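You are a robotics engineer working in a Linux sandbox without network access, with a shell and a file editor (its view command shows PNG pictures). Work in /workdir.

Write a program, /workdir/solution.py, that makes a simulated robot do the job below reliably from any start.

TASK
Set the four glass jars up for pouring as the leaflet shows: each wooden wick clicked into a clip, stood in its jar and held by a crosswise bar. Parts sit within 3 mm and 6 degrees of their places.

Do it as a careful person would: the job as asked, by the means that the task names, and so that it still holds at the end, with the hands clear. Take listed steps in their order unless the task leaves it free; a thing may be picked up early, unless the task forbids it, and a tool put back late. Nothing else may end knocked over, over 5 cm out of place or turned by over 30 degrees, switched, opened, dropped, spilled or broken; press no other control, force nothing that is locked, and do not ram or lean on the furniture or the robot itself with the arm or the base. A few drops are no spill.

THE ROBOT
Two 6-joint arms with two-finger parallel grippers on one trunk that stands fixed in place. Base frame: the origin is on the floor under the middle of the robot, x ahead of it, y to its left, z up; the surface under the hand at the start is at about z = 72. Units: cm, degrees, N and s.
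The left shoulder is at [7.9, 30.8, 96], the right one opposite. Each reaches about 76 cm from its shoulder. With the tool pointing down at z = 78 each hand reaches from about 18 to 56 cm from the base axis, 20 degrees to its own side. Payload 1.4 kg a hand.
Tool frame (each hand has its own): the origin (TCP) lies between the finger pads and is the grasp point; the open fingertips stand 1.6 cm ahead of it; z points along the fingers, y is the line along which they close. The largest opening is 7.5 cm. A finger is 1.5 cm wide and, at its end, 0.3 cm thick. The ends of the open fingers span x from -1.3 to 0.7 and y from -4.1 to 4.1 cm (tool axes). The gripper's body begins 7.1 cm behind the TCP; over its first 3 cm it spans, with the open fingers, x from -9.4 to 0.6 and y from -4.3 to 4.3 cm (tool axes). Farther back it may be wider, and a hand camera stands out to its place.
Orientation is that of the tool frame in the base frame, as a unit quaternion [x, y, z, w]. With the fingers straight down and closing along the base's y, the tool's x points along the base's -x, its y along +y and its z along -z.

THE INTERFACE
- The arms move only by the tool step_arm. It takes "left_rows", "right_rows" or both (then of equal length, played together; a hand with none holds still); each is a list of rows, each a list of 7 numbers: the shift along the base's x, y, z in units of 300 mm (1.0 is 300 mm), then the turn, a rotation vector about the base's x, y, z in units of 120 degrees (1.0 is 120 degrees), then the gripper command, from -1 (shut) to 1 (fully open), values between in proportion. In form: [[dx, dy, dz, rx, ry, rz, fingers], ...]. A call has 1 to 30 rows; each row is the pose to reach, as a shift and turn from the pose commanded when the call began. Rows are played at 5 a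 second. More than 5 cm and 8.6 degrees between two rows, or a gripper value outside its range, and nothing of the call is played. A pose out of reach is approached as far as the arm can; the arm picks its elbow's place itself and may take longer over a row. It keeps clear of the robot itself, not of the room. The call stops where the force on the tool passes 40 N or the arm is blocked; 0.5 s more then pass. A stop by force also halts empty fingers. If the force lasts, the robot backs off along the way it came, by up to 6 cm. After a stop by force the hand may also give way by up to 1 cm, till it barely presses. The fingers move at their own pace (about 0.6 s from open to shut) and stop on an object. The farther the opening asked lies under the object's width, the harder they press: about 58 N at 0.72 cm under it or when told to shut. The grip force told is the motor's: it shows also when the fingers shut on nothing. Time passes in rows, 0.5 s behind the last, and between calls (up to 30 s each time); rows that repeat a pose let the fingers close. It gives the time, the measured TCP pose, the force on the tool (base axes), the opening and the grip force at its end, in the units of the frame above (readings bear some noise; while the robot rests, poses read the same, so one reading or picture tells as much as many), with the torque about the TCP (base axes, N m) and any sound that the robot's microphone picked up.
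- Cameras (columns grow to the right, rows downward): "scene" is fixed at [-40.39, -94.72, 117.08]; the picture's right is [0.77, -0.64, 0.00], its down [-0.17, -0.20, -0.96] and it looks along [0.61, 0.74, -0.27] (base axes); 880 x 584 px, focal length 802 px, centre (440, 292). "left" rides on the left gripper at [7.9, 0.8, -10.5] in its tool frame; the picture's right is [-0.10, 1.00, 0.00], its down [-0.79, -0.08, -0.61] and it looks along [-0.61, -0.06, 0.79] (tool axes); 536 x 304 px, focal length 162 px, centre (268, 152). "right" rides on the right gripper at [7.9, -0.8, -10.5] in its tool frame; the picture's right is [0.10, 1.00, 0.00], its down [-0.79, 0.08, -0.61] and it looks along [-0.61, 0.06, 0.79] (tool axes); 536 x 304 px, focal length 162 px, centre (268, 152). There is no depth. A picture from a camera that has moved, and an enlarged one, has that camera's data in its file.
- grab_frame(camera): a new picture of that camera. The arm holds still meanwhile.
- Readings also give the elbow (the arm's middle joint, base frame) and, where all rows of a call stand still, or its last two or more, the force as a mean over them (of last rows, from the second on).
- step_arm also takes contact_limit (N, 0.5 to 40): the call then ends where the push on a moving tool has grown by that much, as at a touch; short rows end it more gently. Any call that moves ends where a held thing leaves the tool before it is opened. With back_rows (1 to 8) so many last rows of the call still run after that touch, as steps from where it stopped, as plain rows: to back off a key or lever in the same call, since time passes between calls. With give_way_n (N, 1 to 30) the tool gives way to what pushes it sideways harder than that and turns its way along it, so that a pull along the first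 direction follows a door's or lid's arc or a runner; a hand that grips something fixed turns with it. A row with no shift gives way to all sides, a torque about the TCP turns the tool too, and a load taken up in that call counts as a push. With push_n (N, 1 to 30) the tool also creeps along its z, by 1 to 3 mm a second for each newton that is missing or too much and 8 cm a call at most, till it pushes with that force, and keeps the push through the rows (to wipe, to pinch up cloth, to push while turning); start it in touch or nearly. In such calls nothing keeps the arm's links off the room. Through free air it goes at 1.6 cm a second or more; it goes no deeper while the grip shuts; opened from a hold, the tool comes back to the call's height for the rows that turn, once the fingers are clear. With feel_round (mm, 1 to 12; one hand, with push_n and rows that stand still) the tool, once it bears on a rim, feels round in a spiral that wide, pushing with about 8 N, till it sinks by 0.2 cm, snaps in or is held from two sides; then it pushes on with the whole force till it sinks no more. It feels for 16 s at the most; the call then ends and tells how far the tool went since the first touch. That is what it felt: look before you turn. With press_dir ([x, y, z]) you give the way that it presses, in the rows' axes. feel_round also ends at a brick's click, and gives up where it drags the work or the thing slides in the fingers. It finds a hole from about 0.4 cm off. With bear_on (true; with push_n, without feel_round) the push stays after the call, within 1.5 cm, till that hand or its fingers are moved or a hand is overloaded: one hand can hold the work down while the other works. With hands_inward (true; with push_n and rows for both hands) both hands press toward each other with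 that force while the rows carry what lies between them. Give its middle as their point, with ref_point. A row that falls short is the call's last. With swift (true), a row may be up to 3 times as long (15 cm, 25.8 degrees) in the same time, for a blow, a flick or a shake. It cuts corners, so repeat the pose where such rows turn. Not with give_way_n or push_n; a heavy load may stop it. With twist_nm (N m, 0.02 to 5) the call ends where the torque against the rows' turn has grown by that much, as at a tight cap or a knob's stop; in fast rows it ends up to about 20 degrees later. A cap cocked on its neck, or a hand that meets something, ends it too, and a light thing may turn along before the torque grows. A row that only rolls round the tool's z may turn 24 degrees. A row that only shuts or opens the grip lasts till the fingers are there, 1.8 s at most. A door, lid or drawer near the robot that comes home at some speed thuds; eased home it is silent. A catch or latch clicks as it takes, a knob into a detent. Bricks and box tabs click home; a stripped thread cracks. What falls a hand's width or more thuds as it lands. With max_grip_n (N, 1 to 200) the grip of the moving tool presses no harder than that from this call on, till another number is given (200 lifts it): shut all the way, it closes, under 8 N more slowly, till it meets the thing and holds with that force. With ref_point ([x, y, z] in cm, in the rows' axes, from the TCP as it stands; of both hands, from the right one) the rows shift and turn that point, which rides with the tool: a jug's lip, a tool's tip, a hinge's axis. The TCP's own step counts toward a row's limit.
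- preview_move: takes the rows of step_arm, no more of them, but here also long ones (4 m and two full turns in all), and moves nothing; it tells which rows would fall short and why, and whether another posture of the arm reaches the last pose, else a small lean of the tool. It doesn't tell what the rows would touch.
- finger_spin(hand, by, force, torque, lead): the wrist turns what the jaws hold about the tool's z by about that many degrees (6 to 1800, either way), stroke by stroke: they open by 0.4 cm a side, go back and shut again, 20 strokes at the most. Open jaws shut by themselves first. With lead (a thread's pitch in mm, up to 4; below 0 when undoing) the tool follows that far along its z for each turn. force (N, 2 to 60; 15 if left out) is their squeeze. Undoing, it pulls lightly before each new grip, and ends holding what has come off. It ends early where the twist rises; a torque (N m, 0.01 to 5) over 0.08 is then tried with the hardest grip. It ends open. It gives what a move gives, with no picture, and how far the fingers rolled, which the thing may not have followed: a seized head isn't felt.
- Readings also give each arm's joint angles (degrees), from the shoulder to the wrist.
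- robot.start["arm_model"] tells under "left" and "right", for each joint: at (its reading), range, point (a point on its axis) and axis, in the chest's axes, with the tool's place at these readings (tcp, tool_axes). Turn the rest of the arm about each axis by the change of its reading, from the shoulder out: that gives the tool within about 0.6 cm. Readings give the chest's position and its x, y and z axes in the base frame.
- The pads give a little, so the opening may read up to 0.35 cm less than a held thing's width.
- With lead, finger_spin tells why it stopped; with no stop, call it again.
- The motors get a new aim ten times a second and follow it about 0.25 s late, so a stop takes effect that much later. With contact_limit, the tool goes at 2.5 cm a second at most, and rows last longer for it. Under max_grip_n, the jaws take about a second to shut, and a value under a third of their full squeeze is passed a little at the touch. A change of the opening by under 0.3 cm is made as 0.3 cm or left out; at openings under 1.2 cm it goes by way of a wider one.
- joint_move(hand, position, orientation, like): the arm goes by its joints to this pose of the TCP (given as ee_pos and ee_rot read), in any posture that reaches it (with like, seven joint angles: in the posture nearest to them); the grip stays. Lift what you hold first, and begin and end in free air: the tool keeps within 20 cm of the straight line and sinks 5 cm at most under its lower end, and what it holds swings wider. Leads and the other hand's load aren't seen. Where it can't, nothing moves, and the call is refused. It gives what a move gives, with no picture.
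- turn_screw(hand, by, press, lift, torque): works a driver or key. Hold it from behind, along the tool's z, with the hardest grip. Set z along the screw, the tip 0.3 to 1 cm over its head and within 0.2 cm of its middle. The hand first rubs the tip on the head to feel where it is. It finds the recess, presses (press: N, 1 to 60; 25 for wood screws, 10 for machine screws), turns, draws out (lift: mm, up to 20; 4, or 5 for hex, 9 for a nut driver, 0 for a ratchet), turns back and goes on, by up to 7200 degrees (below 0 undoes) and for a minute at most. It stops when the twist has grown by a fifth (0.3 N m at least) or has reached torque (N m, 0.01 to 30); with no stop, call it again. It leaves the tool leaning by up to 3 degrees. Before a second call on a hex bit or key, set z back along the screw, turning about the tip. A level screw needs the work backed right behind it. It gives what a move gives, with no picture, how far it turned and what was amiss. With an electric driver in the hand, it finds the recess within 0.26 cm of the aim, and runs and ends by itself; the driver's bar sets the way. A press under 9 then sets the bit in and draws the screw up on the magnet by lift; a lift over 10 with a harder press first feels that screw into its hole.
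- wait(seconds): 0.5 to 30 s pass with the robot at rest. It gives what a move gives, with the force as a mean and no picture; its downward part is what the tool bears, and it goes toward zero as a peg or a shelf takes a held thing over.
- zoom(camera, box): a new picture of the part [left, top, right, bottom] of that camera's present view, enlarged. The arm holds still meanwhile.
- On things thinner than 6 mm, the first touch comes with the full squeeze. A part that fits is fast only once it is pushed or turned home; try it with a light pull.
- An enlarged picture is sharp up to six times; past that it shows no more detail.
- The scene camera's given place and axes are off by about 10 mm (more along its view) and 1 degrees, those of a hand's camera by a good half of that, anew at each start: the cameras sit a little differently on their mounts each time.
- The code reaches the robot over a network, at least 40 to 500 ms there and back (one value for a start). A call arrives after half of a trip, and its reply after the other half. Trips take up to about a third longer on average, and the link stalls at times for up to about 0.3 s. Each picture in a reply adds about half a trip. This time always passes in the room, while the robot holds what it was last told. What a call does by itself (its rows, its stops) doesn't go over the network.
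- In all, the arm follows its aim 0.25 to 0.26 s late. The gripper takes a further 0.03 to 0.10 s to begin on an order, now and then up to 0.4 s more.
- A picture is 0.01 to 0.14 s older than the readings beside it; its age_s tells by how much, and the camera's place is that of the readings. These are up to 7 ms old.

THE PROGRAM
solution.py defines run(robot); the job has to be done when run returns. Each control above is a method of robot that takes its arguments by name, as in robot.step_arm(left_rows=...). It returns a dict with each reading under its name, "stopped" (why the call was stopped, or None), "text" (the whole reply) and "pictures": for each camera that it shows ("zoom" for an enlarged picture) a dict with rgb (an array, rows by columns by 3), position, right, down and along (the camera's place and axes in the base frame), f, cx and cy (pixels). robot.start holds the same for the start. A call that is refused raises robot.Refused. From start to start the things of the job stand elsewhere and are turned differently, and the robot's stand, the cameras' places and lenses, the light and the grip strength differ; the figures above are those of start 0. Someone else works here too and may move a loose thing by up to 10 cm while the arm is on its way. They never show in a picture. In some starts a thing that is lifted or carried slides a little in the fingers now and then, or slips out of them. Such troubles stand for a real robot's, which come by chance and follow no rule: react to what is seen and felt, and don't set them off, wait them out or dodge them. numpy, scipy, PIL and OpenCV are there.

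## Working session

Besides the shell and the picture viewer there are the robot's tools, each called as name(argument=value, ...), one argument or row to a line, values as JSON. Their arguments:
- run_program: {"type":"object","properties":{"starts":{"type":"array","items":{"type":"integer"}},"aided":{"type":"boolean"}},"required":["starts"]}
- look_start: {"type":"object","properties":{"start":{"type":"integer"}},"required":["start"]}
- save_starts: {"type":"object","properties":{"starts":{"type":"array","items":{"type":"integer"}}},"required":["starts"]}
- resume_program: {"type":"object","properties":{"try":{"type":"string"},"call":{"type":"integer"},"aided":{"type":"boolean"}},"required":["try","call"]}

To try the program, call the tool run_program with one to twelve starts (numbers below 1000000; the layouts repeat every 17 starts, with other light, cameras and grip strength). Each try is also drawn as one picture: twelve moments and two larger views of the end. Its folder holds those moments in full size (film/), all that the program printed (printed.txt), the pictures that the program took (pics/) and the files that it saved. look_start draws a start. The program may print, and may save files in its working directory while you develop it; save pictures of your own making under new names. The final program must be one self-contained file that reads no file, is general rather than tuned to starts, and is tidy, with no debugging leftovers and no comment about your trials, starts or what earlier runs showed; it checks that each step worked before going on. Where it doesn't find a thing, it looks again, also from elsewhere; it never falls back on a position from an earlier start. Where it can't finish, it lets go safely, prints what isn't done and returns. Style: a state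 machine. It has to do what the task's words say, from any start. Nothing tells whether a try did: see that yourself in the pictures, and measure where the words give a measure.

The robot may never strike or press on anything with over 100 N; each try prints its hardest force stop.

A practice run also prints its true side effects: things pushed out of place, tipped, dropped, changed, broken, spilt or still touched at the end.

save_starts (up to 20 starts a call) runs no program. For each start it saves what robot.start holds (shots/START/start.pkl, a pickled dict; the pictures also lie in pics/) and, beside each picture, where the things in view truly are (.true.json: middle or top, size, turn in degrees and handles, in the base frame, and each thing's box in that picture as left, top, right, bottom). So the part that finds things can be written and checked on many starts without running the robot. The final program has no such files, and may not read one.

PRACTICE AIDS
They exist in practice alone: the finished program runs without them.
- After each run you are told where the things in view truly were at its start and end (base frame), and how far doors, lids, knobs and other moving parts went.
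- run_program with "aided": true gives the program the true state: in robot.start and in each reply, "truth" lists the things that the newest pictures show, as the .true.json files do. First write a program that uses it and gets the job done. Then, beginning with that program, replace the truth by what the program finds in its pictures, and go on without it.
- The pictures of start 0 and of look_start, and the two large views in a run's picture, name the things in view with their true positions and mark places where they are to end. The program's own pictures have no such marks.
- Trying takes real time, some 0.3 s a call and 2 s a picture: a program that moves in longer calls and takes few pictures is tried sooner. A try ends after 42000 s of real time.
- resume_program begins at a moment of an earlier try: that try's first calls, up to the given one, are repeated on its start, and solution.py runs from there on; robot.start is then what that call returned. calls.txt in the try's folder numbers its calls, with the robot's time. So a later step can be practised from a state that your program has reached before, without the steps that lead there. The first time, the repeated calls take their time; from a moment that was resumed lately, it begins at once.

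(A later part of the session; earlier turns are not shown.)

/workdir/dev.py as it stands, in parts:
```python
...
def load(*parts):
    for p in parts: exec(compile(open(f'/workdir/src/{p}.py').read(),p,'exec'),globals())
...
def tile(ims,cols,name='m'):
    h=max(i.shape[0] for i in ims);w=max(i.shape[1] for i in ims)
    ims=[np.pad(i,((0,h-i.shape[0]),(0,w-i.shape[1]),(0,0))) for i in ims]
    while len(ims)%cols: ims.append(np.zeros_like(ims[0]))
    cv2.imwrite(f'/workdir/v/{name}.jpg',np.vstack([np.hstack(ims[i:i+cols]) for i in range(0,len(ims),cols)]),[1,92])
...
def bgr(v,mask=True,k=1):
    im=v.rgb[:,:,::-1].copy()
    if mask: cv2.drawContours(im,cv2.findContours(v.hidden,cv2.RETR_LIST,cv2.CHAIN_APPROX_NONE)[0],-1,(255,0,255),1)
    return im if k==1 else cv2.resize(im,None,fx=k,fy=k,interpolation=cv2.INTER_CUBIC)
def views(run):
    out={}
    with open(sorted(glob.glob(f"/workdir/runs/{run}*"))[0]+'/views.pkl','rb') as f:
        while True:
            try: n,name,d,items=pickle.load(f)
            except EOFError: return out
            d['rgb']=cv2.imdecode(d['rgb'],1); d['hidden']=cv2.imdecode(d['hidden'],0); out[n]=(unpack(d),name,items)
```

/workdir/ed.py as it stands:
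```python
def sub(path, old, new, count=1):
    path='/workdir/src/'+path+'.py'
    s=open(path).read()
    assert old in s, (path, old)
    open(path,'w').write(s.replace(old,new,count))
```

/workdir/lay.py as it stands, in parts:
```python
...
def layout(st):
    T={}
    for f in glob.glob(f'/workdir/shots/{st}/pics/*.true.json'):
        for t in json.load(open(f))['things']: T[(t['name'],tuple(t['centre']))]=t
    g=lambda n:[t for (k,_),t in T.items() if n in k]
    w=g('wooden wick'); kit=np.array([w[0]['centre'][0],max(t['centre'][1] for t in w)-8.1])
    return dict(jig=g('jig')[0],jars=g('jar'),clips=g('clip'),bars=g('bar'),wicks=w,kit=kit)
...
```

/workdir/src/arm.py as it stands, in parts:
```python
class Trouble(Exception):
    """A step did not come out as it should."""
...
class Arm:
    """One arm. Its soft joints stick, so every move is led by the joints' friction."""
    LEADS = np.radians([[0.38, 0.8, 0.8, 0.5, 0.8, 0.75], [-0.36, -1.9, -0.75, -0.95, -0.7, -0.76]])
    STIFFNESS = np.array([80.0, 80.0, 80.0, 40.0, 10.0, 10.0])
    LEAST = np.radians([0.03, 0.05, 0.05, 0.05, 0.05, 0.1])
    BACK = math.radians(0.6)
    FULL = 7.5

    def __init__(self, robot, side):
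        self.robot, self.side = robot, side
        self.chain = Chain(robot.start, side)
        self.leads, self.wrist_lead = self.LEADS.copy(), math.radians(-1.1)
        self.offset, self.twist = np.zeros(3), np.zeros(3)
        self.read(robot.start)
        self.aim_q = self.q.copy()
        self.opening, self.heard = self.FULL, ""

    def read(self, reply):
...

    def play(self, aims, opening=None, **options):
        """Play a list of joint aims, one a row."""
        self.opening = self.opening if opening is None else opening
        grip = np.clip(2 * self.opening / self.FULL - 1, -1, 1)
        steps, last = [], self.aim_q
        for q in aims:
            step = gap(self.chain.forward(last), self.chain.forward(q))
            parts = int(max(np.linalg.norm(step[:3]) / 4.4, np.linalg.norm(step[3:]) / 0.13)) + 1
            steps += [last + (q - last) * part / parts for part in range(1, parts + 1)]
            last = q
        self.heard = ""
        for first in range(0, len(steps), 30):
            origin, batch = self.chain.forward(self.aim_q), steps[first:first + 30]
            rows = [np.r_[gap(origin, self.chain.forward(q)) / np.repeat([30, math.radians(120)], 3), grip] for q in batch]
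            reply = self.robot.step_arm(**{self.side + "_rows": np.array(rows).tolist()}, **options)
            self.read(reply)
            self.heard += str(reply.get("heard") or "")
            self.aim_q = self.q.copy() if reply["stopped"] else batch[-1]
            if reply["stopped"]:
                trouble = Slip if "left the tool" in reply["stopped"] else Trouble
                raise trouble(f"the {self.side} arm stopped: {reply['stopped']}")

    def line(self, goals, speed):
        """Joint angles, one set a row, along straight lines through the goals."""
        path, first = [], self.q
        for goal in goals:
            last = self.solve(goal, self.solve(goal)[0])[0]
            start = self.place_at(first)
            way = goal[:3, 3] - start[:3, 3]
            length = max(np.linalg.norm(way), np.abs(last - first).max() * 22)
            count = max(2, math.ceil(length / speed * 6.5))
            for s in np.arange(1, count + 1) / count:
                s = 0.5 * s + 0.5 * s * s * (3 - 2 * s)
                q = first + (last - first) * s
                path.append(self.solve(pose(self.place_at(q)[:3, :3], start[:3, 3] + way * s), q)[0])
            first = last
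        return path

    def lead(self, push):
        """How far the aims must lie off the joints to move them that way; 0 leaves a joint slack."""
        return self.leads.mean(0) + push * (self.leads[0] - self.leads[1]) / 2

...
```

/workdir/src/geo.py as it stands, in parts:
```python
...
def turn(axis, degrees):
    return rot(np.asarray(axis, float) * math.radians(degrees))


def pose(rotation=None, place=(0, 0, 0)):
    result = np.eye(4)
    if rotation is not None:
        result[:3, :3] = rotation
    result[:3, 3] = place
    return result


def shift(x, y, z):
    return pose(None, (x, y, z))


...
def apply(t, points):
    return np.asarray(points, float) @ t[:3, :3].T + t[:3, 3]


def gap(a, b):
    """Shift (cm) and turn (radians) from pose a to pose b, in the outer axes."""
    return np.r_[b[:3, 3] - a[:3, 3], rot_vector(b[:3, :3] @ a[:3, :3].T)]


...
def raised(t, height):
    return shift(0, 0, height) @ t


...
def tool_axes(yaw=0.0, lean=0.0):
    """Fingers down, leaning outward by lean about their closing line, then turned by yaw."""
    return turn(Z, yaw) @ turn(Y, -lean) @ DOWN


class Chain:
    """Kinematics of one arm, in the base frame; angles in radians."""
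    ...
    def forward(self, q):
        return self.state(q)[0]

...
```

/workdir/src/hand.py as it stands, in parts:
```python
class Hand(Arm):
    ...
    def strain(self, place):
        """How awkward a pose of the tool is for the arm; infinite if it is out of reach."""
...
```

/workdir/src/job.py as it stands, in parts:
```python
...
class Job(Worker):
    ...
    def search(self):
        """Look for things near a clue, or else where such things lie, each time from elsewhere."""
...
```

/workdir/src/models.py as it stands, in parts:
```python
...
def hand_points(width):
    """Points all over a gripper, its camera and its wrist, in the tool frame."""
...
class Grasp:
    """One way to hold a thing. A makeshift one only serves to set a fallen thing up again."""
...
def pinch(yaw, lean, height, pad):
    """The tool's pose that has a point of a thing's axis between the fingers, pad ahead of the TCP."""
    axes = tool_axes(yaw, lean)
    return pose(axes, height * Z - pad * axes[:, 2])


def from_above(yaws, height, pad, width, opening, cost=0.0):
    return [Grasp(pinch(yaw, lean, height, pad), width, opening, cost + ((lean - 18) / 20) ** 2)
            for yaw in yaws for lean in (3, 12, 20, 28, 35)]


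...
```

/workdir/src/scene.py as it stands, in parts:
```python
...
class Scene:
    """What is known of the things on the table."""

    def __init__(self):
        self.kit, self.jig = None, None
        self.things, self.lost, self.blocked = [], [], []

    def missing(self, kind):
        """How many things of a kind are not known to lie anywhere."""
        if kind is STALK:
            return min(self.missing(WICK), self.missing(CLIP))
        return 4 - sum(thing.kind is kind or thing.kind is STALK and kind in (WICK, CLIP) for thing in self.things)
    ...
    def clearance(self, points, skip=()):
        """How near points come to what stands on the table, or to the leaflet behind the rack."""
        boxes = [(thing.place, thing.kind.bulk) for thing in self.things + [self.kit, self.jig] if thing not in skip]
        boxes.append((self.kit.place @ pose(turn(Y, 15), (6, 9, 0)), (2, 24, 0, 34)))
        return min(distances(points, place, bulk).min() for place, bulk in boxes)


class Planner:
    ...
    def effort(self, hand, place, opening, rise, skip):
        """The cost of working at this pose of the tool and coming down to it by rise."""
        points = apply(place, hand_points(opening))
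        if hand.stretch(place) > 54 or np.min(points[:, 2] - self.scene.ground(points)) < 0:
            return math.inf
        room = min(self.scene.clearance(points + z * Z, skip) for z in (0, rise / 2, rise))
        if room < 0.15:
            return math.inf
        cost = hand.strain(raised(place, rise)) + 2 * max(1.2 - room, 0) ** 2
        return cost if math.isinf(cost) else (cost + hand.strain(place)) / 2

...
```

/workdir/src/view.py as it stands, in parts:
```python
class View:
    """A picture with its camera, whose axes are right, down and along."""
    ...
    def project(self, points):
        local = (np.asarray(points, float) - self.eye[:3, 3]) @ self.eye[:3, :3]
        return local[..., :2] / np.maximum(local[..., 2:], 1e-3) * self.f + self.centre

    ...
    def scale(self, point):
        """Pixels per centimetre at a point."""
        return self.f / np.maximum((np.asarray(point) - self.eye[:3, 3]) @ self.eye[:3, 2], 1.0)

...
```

```bash
cd /workdir && for s in 024_start43 023_start7 024_start38; do echo == $s; n=$(grep -n "left the tool" runs/$s/dbg.txt | head -1 | cut -d: -f1); if [ -n "$n" ]; then sed -n "$((n-12)),$((n+3))p" runs/$s/dbg.txt | cut -c1-230; fi; done; sed -n 1,400p runs/024_start38/dbg.txt | grep -n -A22 "c7[0-9]\] grasp error" | cut -c1-230 | head -60
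```

```text
== 024_start43
[76 c134]   miss [-0.07  0.05 -0.76  0.69 -0.2  -0.01] [ 1.  1. -1.  1. -1.  1.] [0.1  0.06 0.28] [0.8 1.2 0.3]
[77 c135] find jar 0.75 132 [-0.03 -0.01  0.05 -0.09  0.33  0.  ] at [45.01 54.5  72.45 -0.09  0.33 -0.  ]
[77 c136]   miss [-0.06 -0.32 -0.07  0.    0.08 -0.06] [ 1.  1.  1. -1.  1.  0.] [0.08 0.14 0.28] [-3.7 -1.9 -0.4]
[78 c137] find jar 0.76 127 [ 0.12 -0.01 -0.    0.12 -0.28 -0.  ] at [45.13 54.49 72.45  0.03  0.04 -0.  ]
[78 c137] steer 0.16 [-0.01  0.16]
[78 c137] grasp error [-0.01  0.16  0.28  0.17  0.    0.01]
[78 c139]   miss [-0.1   1.12 -0.03 -0.08 -0.06 -0.02] [ 0. -1. -1.  1.  0.  0.] [-0.25 -0.08 -0.86] [ 3.2  3.6 -2.7]
[78 c139] == deliver 171.0
[79 c140] load jar 0.77 97 [ 0.01 -0.01  0.   -0.1  -0.06  0.  ] in hand [ 0.1  -0.01  0.27  0.12  0.03 -0.02] width 5.52
[79 c140] seating 0.01
[79 c140] == install 171.0
[79 c140] travel left [ 41.17  29.67  81.81  -1.24 -11.88  -6.53] height 82.67 q [ -1.  24. 113.  27.  87.  -8.]
[79 c141] REPLY step_arm stopped in row 9 (left hand): the held thing left the tool; the commanded pose is now the measured one ['stopped in row 9 (left hand): the held thing left the tool; the commanded pose is now the measured o
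[79 c141] TROUBLE the left arm stopped: stopped in row 9 (left hand): the held thing left the tool; the commanded pose is now the measured one
[79 c141] == recover 174.4
[79 c144]   miss [ 0.13 -0.   -0.22  0.05 -0.02  0.12] [ 0. -1. -1.  1.  0.  0.] [ 0.13 -0.07  0.1 ] [ 0.6  0.8 -0.4]
== 023_start7
== 024_start38
[40 c69]   miss [-0.02 -0.52 -0.25 -0.17 -0.12 -0.27] [ 1. -1.  1. -1. -1. -1.] [0.37 0.05 0.43] [-2.1  0.1  0.2]
[41 c70] find jar 0.79 132 [-0.01  0.06 -0.    0.05 -0.13 -0.  ] at [43.26 33.86 72.4   0.05 -0.13 -0.  ]
[41 c71]   miss [-0.04 -0.21  0.23 -0.01  0.1   0.04] [-1.  1.  1. -1.  1.  1.] [-0.1   0.04  0.04] [ 0.2  0.6 -0.5]
[42 c72] find jar 0.76 132 [-0.01  0.    0.04  0.3   0.3   0.  ] at [43.25 33.86 72.44  0.36  0.17  0.  ]
[42 c72] steer 0.14 [-0.12  0.06]
[42 c72] grasp error [-0.12  0.06 -0.   -0.22 -0.26  0.1 ]
[42 c74]   miss [ 0.09 -0.33 -0.01  0.11 -0.03  0.01] [ 0. -1. -1.  1.  0.  0.] [ 0.06 -0.06  0.2 ] [ 1.9  0.5 -0.6]
[42 c74] == deliver 81.2
[43 c75] load jar 0.44 98 [-0.1   0.1  -0.35  0.62  0.72  0.01] in hand [ 0.15  0.01  0.31 -0.01  1.3  -0.  ] width 5.51
[43 c75] seating 0.01
[43 c75] == install 81.2
[43 c75] travel left [ 44.6    4.42  81.53  -9.84 -17.32 -29.6 ] height 81.94 q [34. 39. 91. 30. 90.  3.]
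[43 c76] REPLY step_arm stopped in row 12 (left hand): the held thing left the tool; the commanded pose is now the measured one ['stopped in row 12 (left hand): the held thing left the tool; the commanded pose is now the measured 
[43 c76] TROUBLE the left arm stopped: stopped in row 12 (left hand): the held thing left the tool; the commanded pose is now the measured one
[43 c76] == recover 85.3
[43 c79]   miss [ 0.03 -0.09  0.11 -0.26  0.04 -0.  ] [ 0. -1. -1.  1.  0.  0.] [ 0.05 -0.03  0.02] [-0.3  0.4 -0.6]
113:[42 c72] grasp error [-0.12  0.06 -0.   -0.22 -0.26  0.1 ]
114-[42 c74]   miss [ 0.09 -0.33 -0.01  0.11 -0.03  0.01] [ 0. -1. -1.  1.  0.  0.] [ 0.06 -0.06  0.2 ] [ 1.9  0.5 -0.6]
115-[42 c74] == deliver 81.2
116-[43 c75] load jar 0.44 98 [-0.1   0.1  -0.35  0.62  0.72  0.01] in hand [ 0.15  0.01  0.31 -0.01  1.3  -0.  ] width 5.51
117-[43 c75] seating 0.01
118-[43 c75] == install 81.2
119-[43 c75] travel left [ 44.6    4.42  81.53  -9.84 -17.32 -29.6 ] height 81.94 q [34. 39. 91. 30. 90.  3.]
120-[43 c76] REPLY step_arm stopped in row 12 (left hand): the held thing left the tool; the commanded pose is now the measured one ['stopped in row 12 (left hand): the held thing left the tool; the commanded pose is now the measu
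121-[43 c76] TROUBLE the left arm stopped: stopped in row 12 (left hand): the held thing left the tool; the commanded pose is now the measured one
122-[43 c76] == recover 85.3
123-[43 c79]   miss [ 0.03 -0.09  0.11 -0.26  0.04 -0.  ] [ 0. -1. -1.  1.  0.  0.] [ 0.05 -0.03  0.02] [-0.3  0.4 -0.6]
124-[43 c79] == resume 90.0
125-[43 c79] == search 90.0
126-[43 c79] travel left [39.08 15.68 93.7   0.   -9.95  0.  ] height 87.02 q [22. 18. 93. 60. 93. 21.]
127-[43 c80]   miss [ 0.06 -0.42  0.42 -0.56 -0.13 -0.4 ] [ 1. -1. -1.  1.  1.  1.] [ 0.02 -0.06  0.06] [ 0.6  0.1 -0.5]
128-[44 c81] anchor left jig 0.79 362 [-1.09  0.07 -0.16 -0.36 -1.34  0.01] fix [ 1.06 -0.47  0.24 -0.63  1.12  1.01]
129-[45 c82] find jar 0.26 78 [-1.35  0.3  -0.11  0.96  0.07 -0.  ] at [46.1  20.82 72.92  0.96  0.07 -9.6 ]
130-[46 c83] find jar 0.24 77 [-1.2   0.92 -0.13  0.16  0.03 -0.  ] at [44.88 13.36 72.9   0.16  0.03 -9.6 ]
131-[47 c84] find jar 0.24 76 [-0.38 -1.26  0.12 -0.02 -0.26  0.  ] at [44.34  3.09 73.15 -0.02 -0.26 -9.6 ]
132-[52 c89] survey centre [43.25 16.54 72.  ]
133-[53 c89] == resume 92.5
134-[53 c89] == choose 92.5
135-[53 c89] chosen 2 left jar 1.54 [44.75 42.33 72.29 -0.01 -0.57  0.  ] lean 20.0
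```

```bash
cd /workdir && cat lay.py | head -40; python3 - <<'E'
import json,glob,numpy as np
for st in (0,4,9,7):
    T=json.load(open(glob.glob(f'shots/{st}/pics/*scene*.true.json')[0]))
    T=T if isinstance(T,list) else T.get('things',T)
    for t in T: print(st,{k:v for k,v in t.items() if k!='box'})
    break
E
```

```text
from dev import *
def layout(st):
    T={}
    for f in glob.glob(f'/workdir/shots/{st}/pics/*.true.json'):
        for t in json.load(open(f))['things']: T[(t['name'],tuple(t['centre']))]=t
    g=lambda n:[t for (k,_),t in T.items() if n in k]
    w=g('wooden wick'); kit=np.array([w[0]['centre'][0],max(t['centre'][1] for t in w)-8.1])
    return dict(jig=g('jig')[0],jars=g('jar'),clips=g('clip'),bars=g('bar'),wicks=w,kit=kit)
if __name__=='__main__':
    ims=[]
    for st in range(17):
        l=layout(st); im=np.full((230,530,3),255,np.uint8); k=4.6
        P=lambda p:(int((68-p[1])*k),int((68-p[0])*k))
        def box(c,s,yaw,col):
            R=turn(Z,yaw)[:2,:2]; pts=np.array([P(np.array(c[:2])+R@(np.array(s[:2])*d/2)) for d in ((1,1),(1,-1),(-1,-1),(-1,1))]); cv2.polylines(im,[pts],True,col,1,cv2.LINE_AA)
        j=l['jig']; box(j['centre'],j['size'],j['yaw'],(0,100,200))
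        for q in (-1.5,-.5,.5,1.5): cv2.circle(im,P(np.array(j['centre'])+turn(Z,j['yaw'])@X*8.2*q),13,(0,100,200))
        box(l['kit']+(-9,0),(21,22.3),0,(200,100,0))
        for t in l['jars']: cv2.circle(im,P(t['centre']),13,(0,0,200))
        for n,c in (('clips',(0,0,0)),('bars',(0,0,120)),('wicks',(0,150,0))):
            for t in l[n]: box(t['centre'],t['size'],t['yaw'],c if t['tilt']<3 else (255,0,255))
        for y in (30,-30): cv2.circle(im,P((6,y)),int(49*k),(180,180,180)); cv2.circle(im,P((6,y)),int(60*k),(220,220,220))
        cv2.line(im,P((l['kit'][0]-23,70)),P((l['kit'][0]-23,-45)),(150,150,150))
        cv2.putText(im,str(st),(5,15),0,.6,(0,0,0)); cv2.rectangle(im,(0,0),(529,229),(0,0,0)); ims.append(im)
    tile(ims,3)
    S=pickle.load(open('shots/0/start.pkl','rb')); c=Chain(S,'right'); print(np.degrees(c.limits)); print(c.points); 
    for st in range(0,17,2):
        S=pickle.load(open(f'shots/{st}/start.pkl','rb')); print(S['left_ee_pos'],S['right_ee_pos'],S['chest position'])
0 {'name': 'pouring jig', 'centre': [44.3, 13.1, 73.4], 'size': [34.4, 10.0, 2.8], 'yaw': -95.0, 'tilt': 0, 'foot_top_z': [72.0, 74.8]}
0 {'name': 'glass jar', 'centre': [36.9, 48.6, 75.8], 'size': [5.6, 5.6, 6.8], 'yaw': -90.0, 'tilt': 0, 'foot_top_z': [72.4, 79.2]}
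0 {'name': 'wick clip', 'centre': [43.0, -11.4, 73.4], 'size': [2.2, 1.8, 1.3], 'yaw': 0.0, 'tilt': 0, 'foot_top_z': [72.8, 74.1]}
0 {'name': 'centring bar', 'centre': [27.7, -6.7, 72.8], 'size': [7.6, 2.2, 1.6], 'yaw': 89.0, 'tilt': 0, 'foot_top_z': [72.0, 73.6]}
0 {'name': 'glass jar', 'centre': [36.9, 39.4, 75.8], 'size': [5.6, 5.6, 6.8], 'yaw': -90.0, 'tilt': 0, 'foot_top_z': [72.4, 79.2]}
0 {'name': 'wick clip', 'centre': [43.0, -16.8, 73.4], 'size': [2.2, 1.8, 1.3], 'yaw': 0.0, 'tilt': 0, 'foot_top_z': [72.8, 74.1]}
0 {'name': 'centring bar', 'centre': [34.7, -16.8, 73.6], 'size': [7.6, 2.2, 1.6], 'yaw': 0.0, 'tilt': 0, 'foot_top_z': [72.8, 74.4]}
0 {'name': 'glass jar', 'centre': [46.1, 39.4, 75.8], 'size': [5.6, 5.6, 6.8], 'yaw': -90.0, 'tilt': 0, 'foot_top_z': [72.4, 79.2]}
0 {'name': 'wick clip', 'centre': [43.0, -22.2, 73.4], 'size': [2.2, 1.8, 1.3], 'yaw': 0.0, 'tilt': 0, 'foot_top_z': [72.8, 74.1]}
0 {'name': 'centring bar', 'centre': [34.7, -22.2, 73.6], 'size': [7.6, 2.2, 1.6], 'yaw': 0.0, 'tilt': 0, 'foot_top_z': [72.8, 74.4]}
0 {'name': 'glass jar', 'centre': [46.1, 48.6, 75.8], 'size': [5.6, 5.6, 6.8], 'yaw': -90.0, 'tilt': 0, 'foot_top_z': [72.4, 79.2]}
0 {'name': 'wick clip', 'centre': [43.0, -27.6, 73.4], 'size': [2.2, 1.8, 1.3], 'yaw': 0.0, 'tilt': 0, 'foot_top_z': [72.8, 74.1]}
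0 {'name': 'centring bar', 'centre': [35.4, -29.8, 73.6], 'size': [7.6, 2.2, 1.6], 'yaw': 36.0, 'tilt': 0, 'foot_top_z': [72.8, 74.4]}
0 {'name': 'wooden wick', 'centre': [49.0, -11.3, 77.5], 'size': [1.3, 0.1, 9.5], 'yaw': 0.0, 'tilt': 1, 'foot_top_z': [72.8, 82.3]}
0 {'name': 'wooden wick', 'centre': [49.0, -16.9, 77.5], 'size': [1.3, 0.1, 9.5], 'yaw': 0.0, 'tilt': 1, 'foot_top_z': [72.8, 82.3]}
0 {'name': 'wooden wick', 'centre': [49.0, -22.1, 77.5], 'size': [1.3, 0.1, 9.5], 'yaw': 0.0, 'tilt': 1, 'foot_top_z': [72.8, 82.3]}
```

```bash
cd /workdir && python3 - <<'E'
from dev import *
V=views('026_start43'); print({k:(v[1]) for k,v in V.items()})
ims=[]
for k,(v,n,it) in V.items():
    c=v.project(np.array([43.8,42.8,75.6])); s=float(v.scale(np.array([43.8,42.8,75.6])))
    r=int(7*s)
    im=cv2.getRectSubPix(bgr(v,False),(2*r,int(1.5*r)),tuple(map(float,c))); im=cv2.resize(im,(320,240),interpolation=cv2.INTER_CUBIC); cv2.putText(im,str(k),(3,14),0,.5,(0,255,255)); ims.append(im)
V=views('024_start43')
for k in range(82,87):
    v=V[k][0]; ims.append(cv2.resize(bgr(v,False),(320,182)))
tile(ims[:24],5)
E
cat src/t_ring.py
```

```text
{1: '0 20 12', 2: '0 35 7', 3: '60 20 12', 4: '90 35 7', 5: '90 20 20', 6: '-90 -30 9', 7: '-60 20 12'}

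def run(robot):
    s=robot.start; note(list(s.keys()))
    if 'arm_model' not in s or not s.get('pictures') or 'left' not in s['pictures']:
        note('no model'); 
        p=robot.grab_frame(camera='left'); s['pictures']=dict(left=p['pictures']['left'])
    h=Hand(robot,'left'); h.aim_q=h.q+h.lead(0); aim=h.chain.forward(h.aim_q)
    like=np.zeros(7); like[Chain.USED]=np.degrees(h.q)
    h.read(robot.joint_move(hand='left',position=aim[:3,3].tolist(),orientation=Rotation.from_matrix(aim[:3,:3]).as_quat().tolist(),like=like.tolist()))
    h.go(pose(tool_axes(),(35,35,98)),speed=20,opening=7.5); h.calibrate()
    th=robot.grab_frame(camera='left')['truth']
    jars=[t for t in th if 'jar' in t['name']]; note(jars)
    j=max(jars,key=lambda t:t['tilt']); c=np.array(j['centre'])
    for yaw,lean,d in ((0,0,20),(0,20,12),(0,35,7),(60,20,12),(90,35,7),(90,20,20),(90,-30,9),(-90,-30,9),(-60,20,12),(-90,35,7),(-90,20,20)):
        a=tool_axes(yaw,lean); g=pose(a,c-a[:,2]*d)
        if math.isinf(h.strain(g)): note('skip',yaw,lean); continue
        h.go(raised(h.place,max(0,90-h.place[2,3])),raised(g,max(0,90-g[2,3])),g,speed=20)
        show('%d %d %d'%(yaw,lean,d),h.look(c+cuboid(-4,4,-4,4,-3,3),2.0))
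```

View /workdir/v/m.jpg

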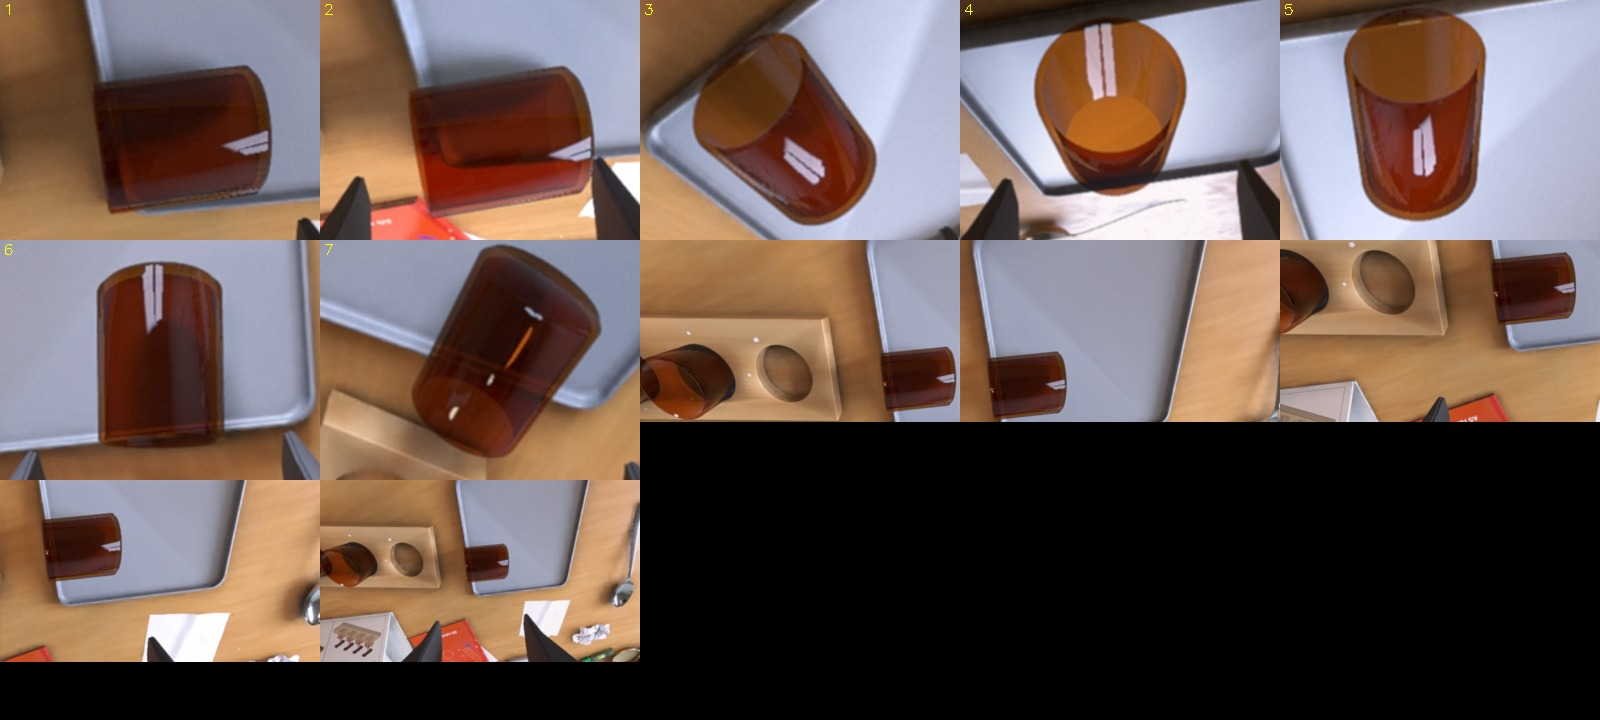

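```bash
cd /workdir && cp -r src old/src_ctx7a
python3 - <<'E'
from ed import sub
sub('arm','''        self.aim_q = self.q.copy()
        self.opening, self.heard = self.FULL, ""
''','''        self.aim_q, self.adrift = self.q.copy(), False
        self.opening, self.heard = self.FULL, ""
''')
old=open('src/arm.py').read()
a=old.index('    def play(self'); b=old.index('    def line(self')
new='''    def halve(self, first, last):
        """Joint angles from first to last, in steps that are short enough for a row."""
        step = gap(self.chain.forward(first), self.chain.forward(last))
        if np.linalg.norm(step[:3]) < 4.7 and np.linalg.norm(step[3:]) < 0.14:
            return [last]
        return self.halve(first, (first + last) / 2) + self.halve((first + last) / 2, last)

    def rejoin(self):
        """After a move that fell short the robot's aim is not known: name one where the arm stands."""
        self.aim_q = self.q + self.lead(0)
        aim, like = self.chain.forward(self.aim_q), np.zeros(7)
        like[Chain.USED] = np.degrees(self.q)
        with suppress(self.robot.Refused):
            self.read(self.robot.joint_move(hand=self.side, position=aim[:3, 3].tolist(), like=like.tolist(),
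                                            orientation=Rotation.from_matrix(aim[:3, :3]).as_quat().tolist()))
            self.adrift = False

    def play(self, aims, opening=None, **options):
        """Play a list of joint aims, one a row."""
        if self.adrift:
            self.rejoin()
        self.opening, self.heard = self.opening if opening is None else opening, ""
        grip = np.clip(2 * self.opening / self.FULL - 1, -1, 1)
        steps = [q for ends in zip([self.aim_q] + aims, aims) for q in self.halve(*ends)]
        for first in range(0, len(steps), 30):
            origin, batch = self.chain.forward(self.aim_q), steps[first:first + 30]
            rows = [[*gap(origin, self.chain.forward(q)) / self.ROW, grip] for q in batch]
            reply = self.robot.step_arm(**{self.side + "_rows": np.array(rows).tolist()}, **options)
            self.read(reply)
            self.heard += str(reply.get("heard") or "")
            self.aim_q = self.q.copy() if reply["stopped"] else batch[-1]
            if reply["stopped"]:
                trouble = Slip if "left the tool" in reply["stopped"] else Trouble
                raise trouble(f"the {self.side} arm {reply['stopped']}")
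            if "out of reach" in reply["text"]:
                self.adrift = True
                raise Trouble(f"the {self.side} arm fell short of its aim")

'''
open('src/arm.py','w').write(old[:a]+new+old[b:])
sub('arm','''    FULL = 7.5
''','''    ROW = np.repeat([30, math.radians(120)], 3)
    FULL = 7.5
''')
# body
sub('scene','''        """How near points come to what stands on the table, or to the leaflet behind the rack."""''',
'''        """How near points come to what stands on the table, to the leaflet behind the rack or to the robot's trunk."""''')
sub('scene','''        boxes.append((self.kit.place @ pose(turn(Y, 15), (6, 9, 0)), (2, 24, 0, 34)))
''','''        boxes += [(self.kit.place @ pose(turn(Y, 15), (6, 9, 0)), (2, 24, 0, 34)), self.TRUNK]
''')
sub('scene','''    """What is known of the things on the table."""
''','''    """What is known of the things on the table."""
    TRUNK = shift(0, 0, 60), (18.3, 60, 0, 27.5)
''')
sub('scene','''        cost = hand.strain(raised(place, rise)) + 2 * max(1.2 - room, 0) ** 2
''','''        blind = max(Scene.TRUNK[1][0] - (place @ hand.mount)[0, 3], 0)
        cost = hand.strain(raised(place, rise)) + 2 * max(1.2 - room, 0) ** 2 + 0.3 * blind
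''')
E
grep -n "y -15 yaw 0\|y -5 yaw 90\|y -15 yaw 60" runs/025*/dbg.txt | cut -c1-140 | head -40
```

```text
3:[0 c0] y -15 yaw 0 lean 0 z 74 (25, "the arm would meet the robot's body")
4:[0 c0] y -15 yaw 0 lean 0 z 82 (16, "the arm would meet the robot's body")
5:[0 c0] y -15 yaw 0 lean 0 z 90 every row is in reach
6:[0 c0] y -15 yaw 0 lean 20 z 74 (29, "the arm would meet the robot's body")
7:[0 c0] y -15 yaw 0 lean 20 z 82 (18, "the arm would meet the robot's body")
8:[0 c0] y -15 yaw 0 lean 20 z 90 every row is in reach
9:[0 c0] y -15 yaw 0 lean 35 z 74 (31, "the arm would meet the robot's body")
10:[0 c0] y -15 yaw 0 lean 35 z 82 (30, "the arm would meet the robot's body")
11:[0 c0] y -15 yaw 0 lean 35 z 90 every row is in reach
12:[0 c0] y -15 yaw 0 lean 50 z 74 (28, "the arm would meet the robot's body")
13:[0 c0] y -15 yaw 0 lean 50 z 82 (32, "the arm would meet the robot's body")
14:[0 c0] y -15 yaw 0 lean 50 z 90 every row is in reach
39:[0 c0] y -15 yaw 60 lean 0 z 74 (21, "the arm would meet the robot's body")
40:[0 c0] y -15 yaw 60 lean 0 z 82 (21, "the arm would meet the robot's body")
41:[0 c0] y -15 yaw 60 lean 0 z 90 every row is in reach
42:[0 c0] y -15 yaw 60 lean 20 z 74 (22, "the arm would meet the robot's body")
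43:[0 c0] y -15 yaw 60 lean 20 z 82 (22, "the arm would meet the robot's body")
44:[0 c0] y -15 yaw 60 lean 20 z 90 (17, "the arm would meet the robot's body")
45:[0 c0] y -15 yaw 60 lean 35 z 74 (23, "the arm would meet the robot's body")
46:[0 c0] y -15 yaw 60 lean 35 z 82 (23, "the arm would meet the robot's body")
47:[0 c0] y -15 yaw 60 lean 35 z 90 (19, "the arm would meet the robot's body")
48:[0 c0] y -15 yaw 60 lean 50 z 74 (24, 'joint 3 at its end (1 is at the shoulder)')
49:[0 c0] y -15 yaw 60 lean 50 z 82 (24, "the arm would meet the robot's body")
50:[0 c0] y -15 yaw 60 lean 50 z 90 (18, "the arm would meet the robot's body")
51:[0 c0] y -5 yaw 90 lean 0 z 74 (22, "the arm would meet the robot's body")
52:[0 c0] y -5 yaw 90 lean 0 z 82 (21, "the arm would meet the robot's body")
53:[0 c0] y -5 yaw 90 lean 0 z 90 every row is in reach
54:[0 c0] y -5 yaw 90 lean 20 z 74 (22, "the arm would meet the robot's body")
55:[0 c0] y -5 yaw 90 lean 20 z 82 (21, "the arm would meet the robot's body")
56:[0 c0] y -5 yaw 90 lean 20 z 90 every row is in reach
57:[0 c0] y -5 yaw 90 lean 35 z 74 (22, "the arm would meet the robot's body")
58:[0 c0] y -5 yaw 90 lean 35 z 82 (22, "the arm would meet the robot's body")
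59:[0 c0] y -5 yaw 90 lean 35 z 90 every row is in reach
60:[0 c0] y -5 yaw 90 lean 50 z 74 (22, "the arm would meet the robot's body")
61:[0 c0] y -5 yaw 90 lean 50 z 82 (22, "the arm would meet the robot's body")
62:[0 c0] y -5 yaw 90 lean 50 z 90 every row is in reach
```

```bash
cd /workdir && grep -n "TRUNK\|def rejoin\|def halve\|ROW" src/*.py && python3 - <<'E'
from ed import sub
sub('models','from_above(range(0, 360, 20), 5.3, 0, 5.6, 7.3), force=30, hover=4.8','from_above(range(0, 360, 20), 4.6, 0, 5.6, 7.3), force=30, hover=5.4')
E
(timeout 560 python3 plan_test.py 0 1 2 3 4 5 6 7 8 > v/p1.txt & timeout 560 python3 plan_test.py 9 10 11 12 13 14 15 16 > v/p2.txt; wait); cat v/p1.txt v/p2.txt | cut -c1-260
```

```text
src/arm.py:25:    ROW = np.repeat([30, math.radians(120)], 3)
src/arm.py:70:    def halve(self, first, last):
src/arm.py:77:    def rejoin(self):
src/arm.py:96:            rows = [[*gap(origin, self.chain.forward(q)) / self.ROW, grip] for q in batch]
src/scene.py:42:    TRUNK = shift(0, 0, 60), (18.3, 60, 0, 27.5)
src/scene.py:134:        boxes += [(self.kit.place @ pose(turn(Y, 15), (6, 9, 0)), (2, 24, 0, 34)), self.TRUNK]
src/scene.py:153:        blind = max(Scene.TRUNK[1][0] - (place @ hand.mount)[0, 3], 0)
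0 8s Lj20:0.0>0.0 Lj20:0.0>0.0 Lj12:0.4>0.1 Lj20:0.1>0.0 
     Rw20:0.0c1.5~0.1(-13,8,-30) Lc20:0.0>0.0 Rw20:0.0c1.7~0.1(-13,8,-30) Lc20:0.0>0.0 Rw35:0.8c2.9>0.6 Rw20:0.0c2.1>0.1 
     Lb20:0.0>0.0 Lb28:1.3>0.0 Rb3:0.8~0.1(-15,8,0) Lb20:0.0>0.0 Rb12:1.2>0.2
1 8s Lj28:0.3>0.0 Lj20:0.0>0.0 Lj20:0.0>0.0 Lj20:0.0>0.0 
     Rw28:0.3c1.8~0.3(-19,22,30) Lc20:0.0>0.0 Rw28:0.2c2.0~0.3(-19,22,30) Lc20:0.0>0.0 Rw35:0.7c2.6>0.3 Rw28:0.2c2.8>0.0 
     Lb28:0.3>0.0 Rb12:0.2~0.4(-19,29,-90) Lb20:0.0>0.0 Rb28:0.8>0.8 Rb0:0.0ROLL q[-26.  53. 108.  12.  30.   9.]~0.2(-15,-6,-30) Rb20:0.1>0.1
2 6s Lj20:0.0>0.1 Lj12:0.1>0.0 Lj20:0.0>0.0 Lj20:0.0>0.1 
     Rw20:0.0c1.4~0.4(-19,17,-90) Lc20:0.0>0.0 Rw35:0.7c1.8>0.7 Rw28:0.2c1.8>0.0 Rw20:0.0c2.9>0.0 
     Lb35:1.0>1.0 Rb12:0.2~0.4(-19,26,-90) Lb20:0.0>0.0 Rb20:1.2>0.2 Rb12:0.5>0.1
3 7s Lj20:0.1>0.0 Lj20:0.0>0.1 Lj12:0.4>0.1 Lj3:1.0>0.1 
     Rw20:0.0c1.7~0.9(-6,8,-30) Lc20:0.2>0.6 Rw12:0.1c1.7~0.5(-6,8,-30) Lc20:0.2>0.2 Rw20:0.0c2.5>0.2 Rw12:0.1c3.2>0.1 
     Lb3:1.0>0.0 Rb3:1.6~0.8(-13,5,60) Lb12:0.4>0.0 Rb3:2.2>3.4 FAIL
4 7s Lj20:0.0>0.0 Lj12:0.1>0.0 Lj20:0.0>0.0 Lj20:0.0>0.0 
     Rw20:0.0c1.6~0.4(-19,19,60) Lc20:0.0>0.0 Rw20:0.0c1.8~0.4(-19,19,60) Lc20:0.0>0.0 Rw28:0.2c2.1>0.5 Rw20:0.0c2.4>0.0 
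     Lb20:0.1>0.0 Rb12:0.3~0.4(-19,26,-90) Lb20:0.0>0.0 Rb20:0.5>1.1 Rb12:0.5>0.0
5 6s Lj20:0.0>0.0 Lj20:0.0>0.0 Lj20:0.0>0.0 Lj28:0.4>0.0 
     Lw28:0.4c1.2>0.0 Lw35:1.1c1.8>0.1 Rw28:0.3c2.5~0.1(-6,7,0) Lc20:0.0>0.0 Rw20:0.0c3.2~0.3(-6,2,0) Lc28:0.3>0.0 
     Lb20:0.0>0.0 Lb20:0.0>0.0 Lb20:0.0>0.0 Lb28:0.5>0.0
6 8s Lj20:0.0>0.0 Lj20:0.0>0.0 Lj12:0.1>0.0 Lj20:0.3>0.7 
     Lw35:1.0c1.4>2.3 Rw28:0.3c1.8~0.4(-19,14,60) Lc20:0.0>0.1 Rw20:0.1c2.1~0.3(-6,7,0) Lc28:0.3>0.0 Rw20:0.0c3.1~0.4(-6,7,0) Lc28:0.3>0.1 
     Lb12:0.1>0.2 Lb20:0.0>0.1 Lb28:0.4>0.0 Lb35:0.9>0.1
7 7s Lj28:0.2>0.0 Lj20:0.1>0.0 Lj20:0.0>0.0 Lj20:0.0>0.0 
     Rw20:0.1c1.3~0.3(-19,16,30) Lc20:0.0>0.0 Rw20:0.0c1.5~0.3(-19,16,30) Lc20:0.0>0.0 Rw35:0.7c1.9>1.3 Rw28:0.2c3.0>0.1 
     Lb20:0.0>0.0 Lb35:2.4>0.0 Rb3:0.6~0.3(-15,8,0) Lb28:0.2>0.0 Rb20:2.2>0.3
8 7s Lj20:0.0>0.0 Lj20:0.1>0.0 Lj20:0.0>0.0 Lj20:0.0>0.0 
     Rw20:0.1c1.3~0.3(-19,16,30) Lc20:0.0>0.0 Rw20:0.0c1.9~0.3(-19,16,30) Lc20:0.0>0.0 Rw35:0.7c2.2>1.5 Rw28:0.2c4.2>0.2 
     Lb20:0.1>0.0 Lb35:2.3>0.2 Rb12:0.2~0.3(-15,8,0) Lb28:0.2>0.0 Rb20:0.9>0.7
9 7s Lj20:0.0>0.0 Lj12:0.2>0.0 Lj12:0.1>0.1 Lj12:0.1>0.0 
     Lw35:0.9c1.5>1.3 Rw20:0.0c1.5~0.3(-6,8,-30) Lc20:0.1>0.1 Rw20:0.0c1.9~0.2(-6,8,-30) Lc20:0.1>0.0 Rw12:0.1c2.8>0.5 
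     Lb12:0.1>0.0 Lb3:1.4>0.0 Lb28:1.7>0.4 Lb35:1.1>0.2
10 9s Lj28:0.2>0.0 Lj20:0.1>0.0 Lj20:0.0>0.0 Lj20:0.0>0.0 
     Rw20:0.0c1.4~0.3(-19,22,30) Lc20:0.0>0.0 Rw20:0.0c1.6~0.3(-19,22,30) Lc20:0.0>0.0 Rw28:0.2c2.2>0.4 TIDY4.3/1.6 Rw20:0.0c1.5>0.0 
     Lb20:1.1>0.0 Rb12:0.2~0.4(-19,28,-90) Lb20:0.0>0.0 Rb29:0.0>1.3 Rb12:0.3>0.2
11 7s Lj20:0.0>0.0 Lj12:0.2>0.0 Lj12:0.1>0.0 Lj12:0.1>0.2 
     Rw20:0.0c1.3~0.3(-6,8,0) Lc20:0.0>0.3 Rw20:0.0c1.7~0.1(-6,8,0) Lc20:0.0>0.1 Rw35:0.8c2.6>0.7 Rw20:0.0c1.9>0.4 
     Lb12:0.1>0.0 Lb12:0.3>0.0 Lb20:3.7>0.0 Rb12:1.8>1.4
12 6s Lj12:0.1>0.1 Lj12:0.1>0.1 Lj12:0.1>0.0 Lj20:0.1>0.0 
     Lw20:0.0c1.5>0.0 Lw28:0.3c1.8>0.5 Lw35:1.1c2.0>1.8 Rw20:0.0c2.4~0.1(-16,8,60) Lc12:0.1>0.0 
     Lb20:0.0>0.0 Lb12:0.1>0.0 Lb12:1.4>0.0 Lb28:1.3>1.1
13 8s Lj20:0.0>0.2 Lj20:0.0>0.0 Lj20:0.0>0.0 Lj20:0.0>0.0 
     Rw28:0.2c1.4~0.3(-19,22,30) Lc20:0.0>0.0 Rw20:0.2c1.6~0.3(-19,22,30) Lc20:0.0>0.0 Rw35:0.7c1.8>0.6 Rw20:0.1c2.1>0.1 
     Rb20:0.0~0.3(-18,32,60) Lb20:0.0>0.0 Rb12:0.1~0.4(-19,31,-90) Lb20:0.0>0.0 Rb35:0.7>0.2 Rb12:0.1>0.1
14 8s Lj20:0.0>0.1 Lj20:0.0>0.0 Lj20:0.0>0.0 Lj20:0.0>0.0 
     Rw28:0.3c1.3~0.3(-19,32,60) Lc20:0.0>0.0 Rw28:0.2c1.9~0.3(-19,32,60) Lc20:0.0>0.0 Rw35:0.7c2.5>0.6 Rw28:0.2c2.6>0.0 
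     Rb12:0.1~0.6(-19,31,90) Lb20:0.0>0.0 Rb20:0.0~0.5(-19,32,-90) Lb20:0.0>0.0 Rb28:0.8>1.0 Rb20:0.2>0.0
15 10s Lj20:0.0>0.0 Lj20:0.0>0.0 Lj20:0.0>0.0 Lj28:0.3>0.0 
     Rw28:0.3c1.6~0.3(-19,14,30) Lc20:0.0>0.0 Rw28:0.2c1.8~0.3(-19,14,30) Lc20:0.0>0.0 Rw28:0.7c1.8~0.3(-19,14,30) Lc20:0.0>0.0 Rw35:1.0c3.1~0.6(-19,16,30) Lc28:0.2>0.0 
     Lb20:0.0>0.0 Lb35:1.0>0.0 Rb20:0.0~0.1(-15,8,0) Lb20:0.1>0.0 Rb35:1.0>1.4
16 7s Lj20:0.0>0.0 Lj28:0.2>0.0 Lj20:0.0>0.0 Lj35:0.7>0.0 
     Rw28:0.3c1.7~0.4(-19,23,60) Lc20:0.0>0.0 Rw28:0.6c1.9~0.4(-19,23,60) Lc20:0.0>0.0 Rw35:0.9c2.7~0.3(-19,25,60) Lc20:0.0>0.0 Rw35:3.1c3.1~0.3(-19,25,60) Lc20:0.0>0.0 
     Lb20:0.0>0.0 Lb28:0.3>0.0 Lb35:1.2>0.0 Rb35:0.8>1.9
```

```bash
cd /workdir && python3 - <<'E'
from dev import *
import re
rows=[]
for l in open(glob.glob('runs/025*/dbg.txt')[0]):
    m=re.search(r"y (\S+) yaw (\S+) lean (\S+) z (\S+) \((\d+), .the arm would meet",l)
    if m: rows.append([float(x) for x in m.groups()])
    m=re.search(r"y (\S+) yaw (\S+) lean (\S+) z (\S+) every",l)
    if m: rows.append([float(x) for x in m.groups()]+[13])
P=hand_points(7.5)
for y,yaw,lean,z,x in rows:
    if y==-5 and yaw==0 or y==12: continue
    p=apply(pose(tool_axes(yaw,lean),(x+1,y,z)),P)   # last free pose
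    out=[]
    for Z0 in (82,84,86,88):
        q=p[p[:,2]<Z0]; out.append('%5.1f'%q[:,0].min() if len(q) else '   - ')
    print(y,yaw,lean,z,x,' '.join(out))
from lay import layout
l=layout(3); print(l['kit'],[(t['centre'],t['yaw'],t['tilt']) for t in l['bars']], l['jig']['centre'])
E
```

```text
-15.0 0.0 0.0 74.0 25.0  25.4  16.0  16.0  16.0
-15.0 0.0 0.0 82.0 16.0  16.4  16.4  16.4  16.4
-15.0 0.0 0.0 90.0 13    -     -     -     - 
-15.0 0.0 20.0 74.0 29.0  17.4  16.1  16.1  16.1
-15.0 0.0 20.0 82.0 18.0  18.6  17.8  17.0   6.4
-15.0 0.0 20.0 90.0 13    -     -     -     - 
-15.0 0.0 35.0 74.0 31.0  16.2  16.2  16.2  16.2
-15.0 0.0 35.0 82.0 30.0  30.8  17.5  17.5  15.2
-15.0 0.0 35.0 90.0 13    -     -     -     - 
-15.0 0.0 50.0 74.0 28.0  12.4  12.1  12.1  12.1
-15.0 0.0 50.0 82.0 32.0  19.4  16.4  16.4  16.4
-15.0 0.0 50.0 90.0 13    -     -     -     - 
-15.0 60.0 0.0 74.0 21.0  16.3  14.7  14.7  14.7
-15.0 60.0 0.0 82.0 21.0  18.1  17.6  17.2  16.3
-15.0 60.0 0.0 90.0 13    -     -     -     - 
-15.0 60.0 20.0 74.0 22.0  14.5  13.8  13.8  13.8
-15.0 60.0 20.0 82.0 22.0  19.2  18.4  17.0  14.5
-15.0 60.0 20.0 90.0 17.0    -     -     -     - 
-15.0 60.0 35.0 74.0 23.0  13.8  13.8  13.8  13.8
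-15.0 60.0 35.0 82.0 23.0  20.3  15.0  15.0  13.8
-15.0 60.0 35.0 90.0 19.0    -     -     -     - 
-15.0 60.0 50.0 82.0 24.0  16.0  14.4  14.4  14.4
-15.0 60.0 50.0 90.0 18.0    -     -     -     - 
-5.0 90.0 0.0 74.0 22.0  16.8  16.8  16.8  16.8
-5.0 90.0 0.0 82.0 21.0  17.8  17.3  16.8  15.8
-5.0 90.0 0.0 90.0 13    -     -     -     - 
-5.0 90.0 20.0 74.0 22.0  16.8  16.8  16.8  16.8
-5.0 90.0 20.0 82.0 21.0  17.8  17.3  16.2  15.8
-5.0 90.0 20.0 90.0 13    -     -     -     - 
-5.0 90.0 35.0 74.0 22.0  16.8  16.8  16.8  16.8
-5.0 90.0 35.0 82.0 22.0  18.8  17.8  17.2  16.8
-5.0 90.0 35.0 90.0 13    -     -     -     - 
-5.0 90.0 50.0 74.0 22.0  16.8  16.8  16.8  16.8
-5.0 90.0 50.0 82.0 22.0  18.6  17.8  16.8  16.8
-5.0 90.0 50.0 90.0 13    -     -     -     - 
[ 44.  -19.4] [([29.7, -11.4, 73.6], 0.0, 0), ([29.7, -16.8, 73.6], 0.0, 0), ([29.7, -22.2, 73.6], 0.0, 0), ([26.8, -29.2, 73.2], -15.0, 7)] [36.9, 12.2, 73.4]
```

```bash
cd /workdir && python3 - <<'E'
from ed import sub
sub('scene','(18.3, 60, 0, 27.5)','(17.8, 60, 0, 27.5)')
sub('models','''def from_above(yaws, height, pad, width, opening, cost=0.0):
    return [Grasp(pinch(yaw, lean, height, pad), width, opening, cost + ((lean - 18) / 20) ** 2)
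            for yaw in yaws for lean in (3, 12, 20, 28, 35)]''','''def from_above(yaws, height, pad, width, opening, cost=0.0):
    return [Grasp(pinch(yaw, lean, height, pad), width, opening, cost + ((lean - 18) / 20) ** 2)
            for yaw in yaws for lean in (3, 12, 20, 28, 35, -6, -15)]''')
E
timeout 560 python3 plan_test.py 3 11 7| cut -c1-260
```

```text
3 9s Lj20:0.1>0.0 Lj20:0.0>0.1 Lj12:0.4>0.1 Lj3:1.0>0.1 
     Rw20:0.0c1.7~0.9(-6,8,-30) Lc20:0.2>0.6 Rw12:0.1c1.7~0.5(-6,8,-30) Lc20:0.2>0.2 Rw20:0.0c2.5>0.2 Rw12:0.1c3.2>0.1 
     Lb3:0.7>0.0 Lb6:2.6>0.0 Rb6:1.8~0.3(-15,5,60) Lb12:0.2>0.0 Rb15:3.3~0.1(-15,5,-90) Lb20:0.0>0.0
11 7s Lj20:0.0>0.0 Lj12:0.2>0.0 Lj12:0.1>0.0 Lj12:0.1>0.2 
     Rw20:0.0c1.3~0.3(-6,8,0) Lc20:0.0>0.3 Rw20:0.0c1.7~0.1(-6,8,0) Lc20:0.0>0.1 Rw35:0.8c2.6>0.7 Rw20:0.0c1.9>0.4 
     Lb12:0.1>0.0 Lb20:0.1>0.1 Lb20:3.3>0.0 Rb12:1.8>1.4
7 8s Lj28:0.2>0.0 Lj20:0.1>0.0 Lj20:0.0>0.0 Lj20:0.0>0.0 
     Rw20:0.1c1.3~0.3(-19,16,30) Lc20:0.0>0.0 Rw20:0.0c1.5~0.3(-19,16,30) Lc20:0.0>0.0 Rw35:0.7c1.9>1.3 Rw28:0.2c3.0>0.1 
     Lb20:0.0>0.0 Lb35:2.4>0.0 Rb3:0.6~0.3(-15,8,0) Lb28:0.2>0.0 Rb20:2.2>0.3
```

```bash
cd /workdir && python3 - <<'E'
from dev import *
from lay import layout
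# jars of all layouts/colours from start pictures
ims=[]
for st in list(range(0,34)):
    S=pickle.load(open(f'shots/{st}/start.pkl','rb')); v=View(S['pictures']['left']); l=layout(st)
    c=np.mean([t['centre'] for t in l['jars']],0); u=v.project(c); r=int(11*float(v.scale(c)))
    im=cv2.getRectSubPix(bgr(v,False),(2*r,2*r),tuple(map(float,u))); im=cv2.resize(im,(170,170),interpolation=cv2.INTER_CUBIC); cv2.putText(im,str(st),(3,14),0,.5,(0,255,255)); ims.append(im)
tile(ims,9)
E
```

```text
(no output)
```

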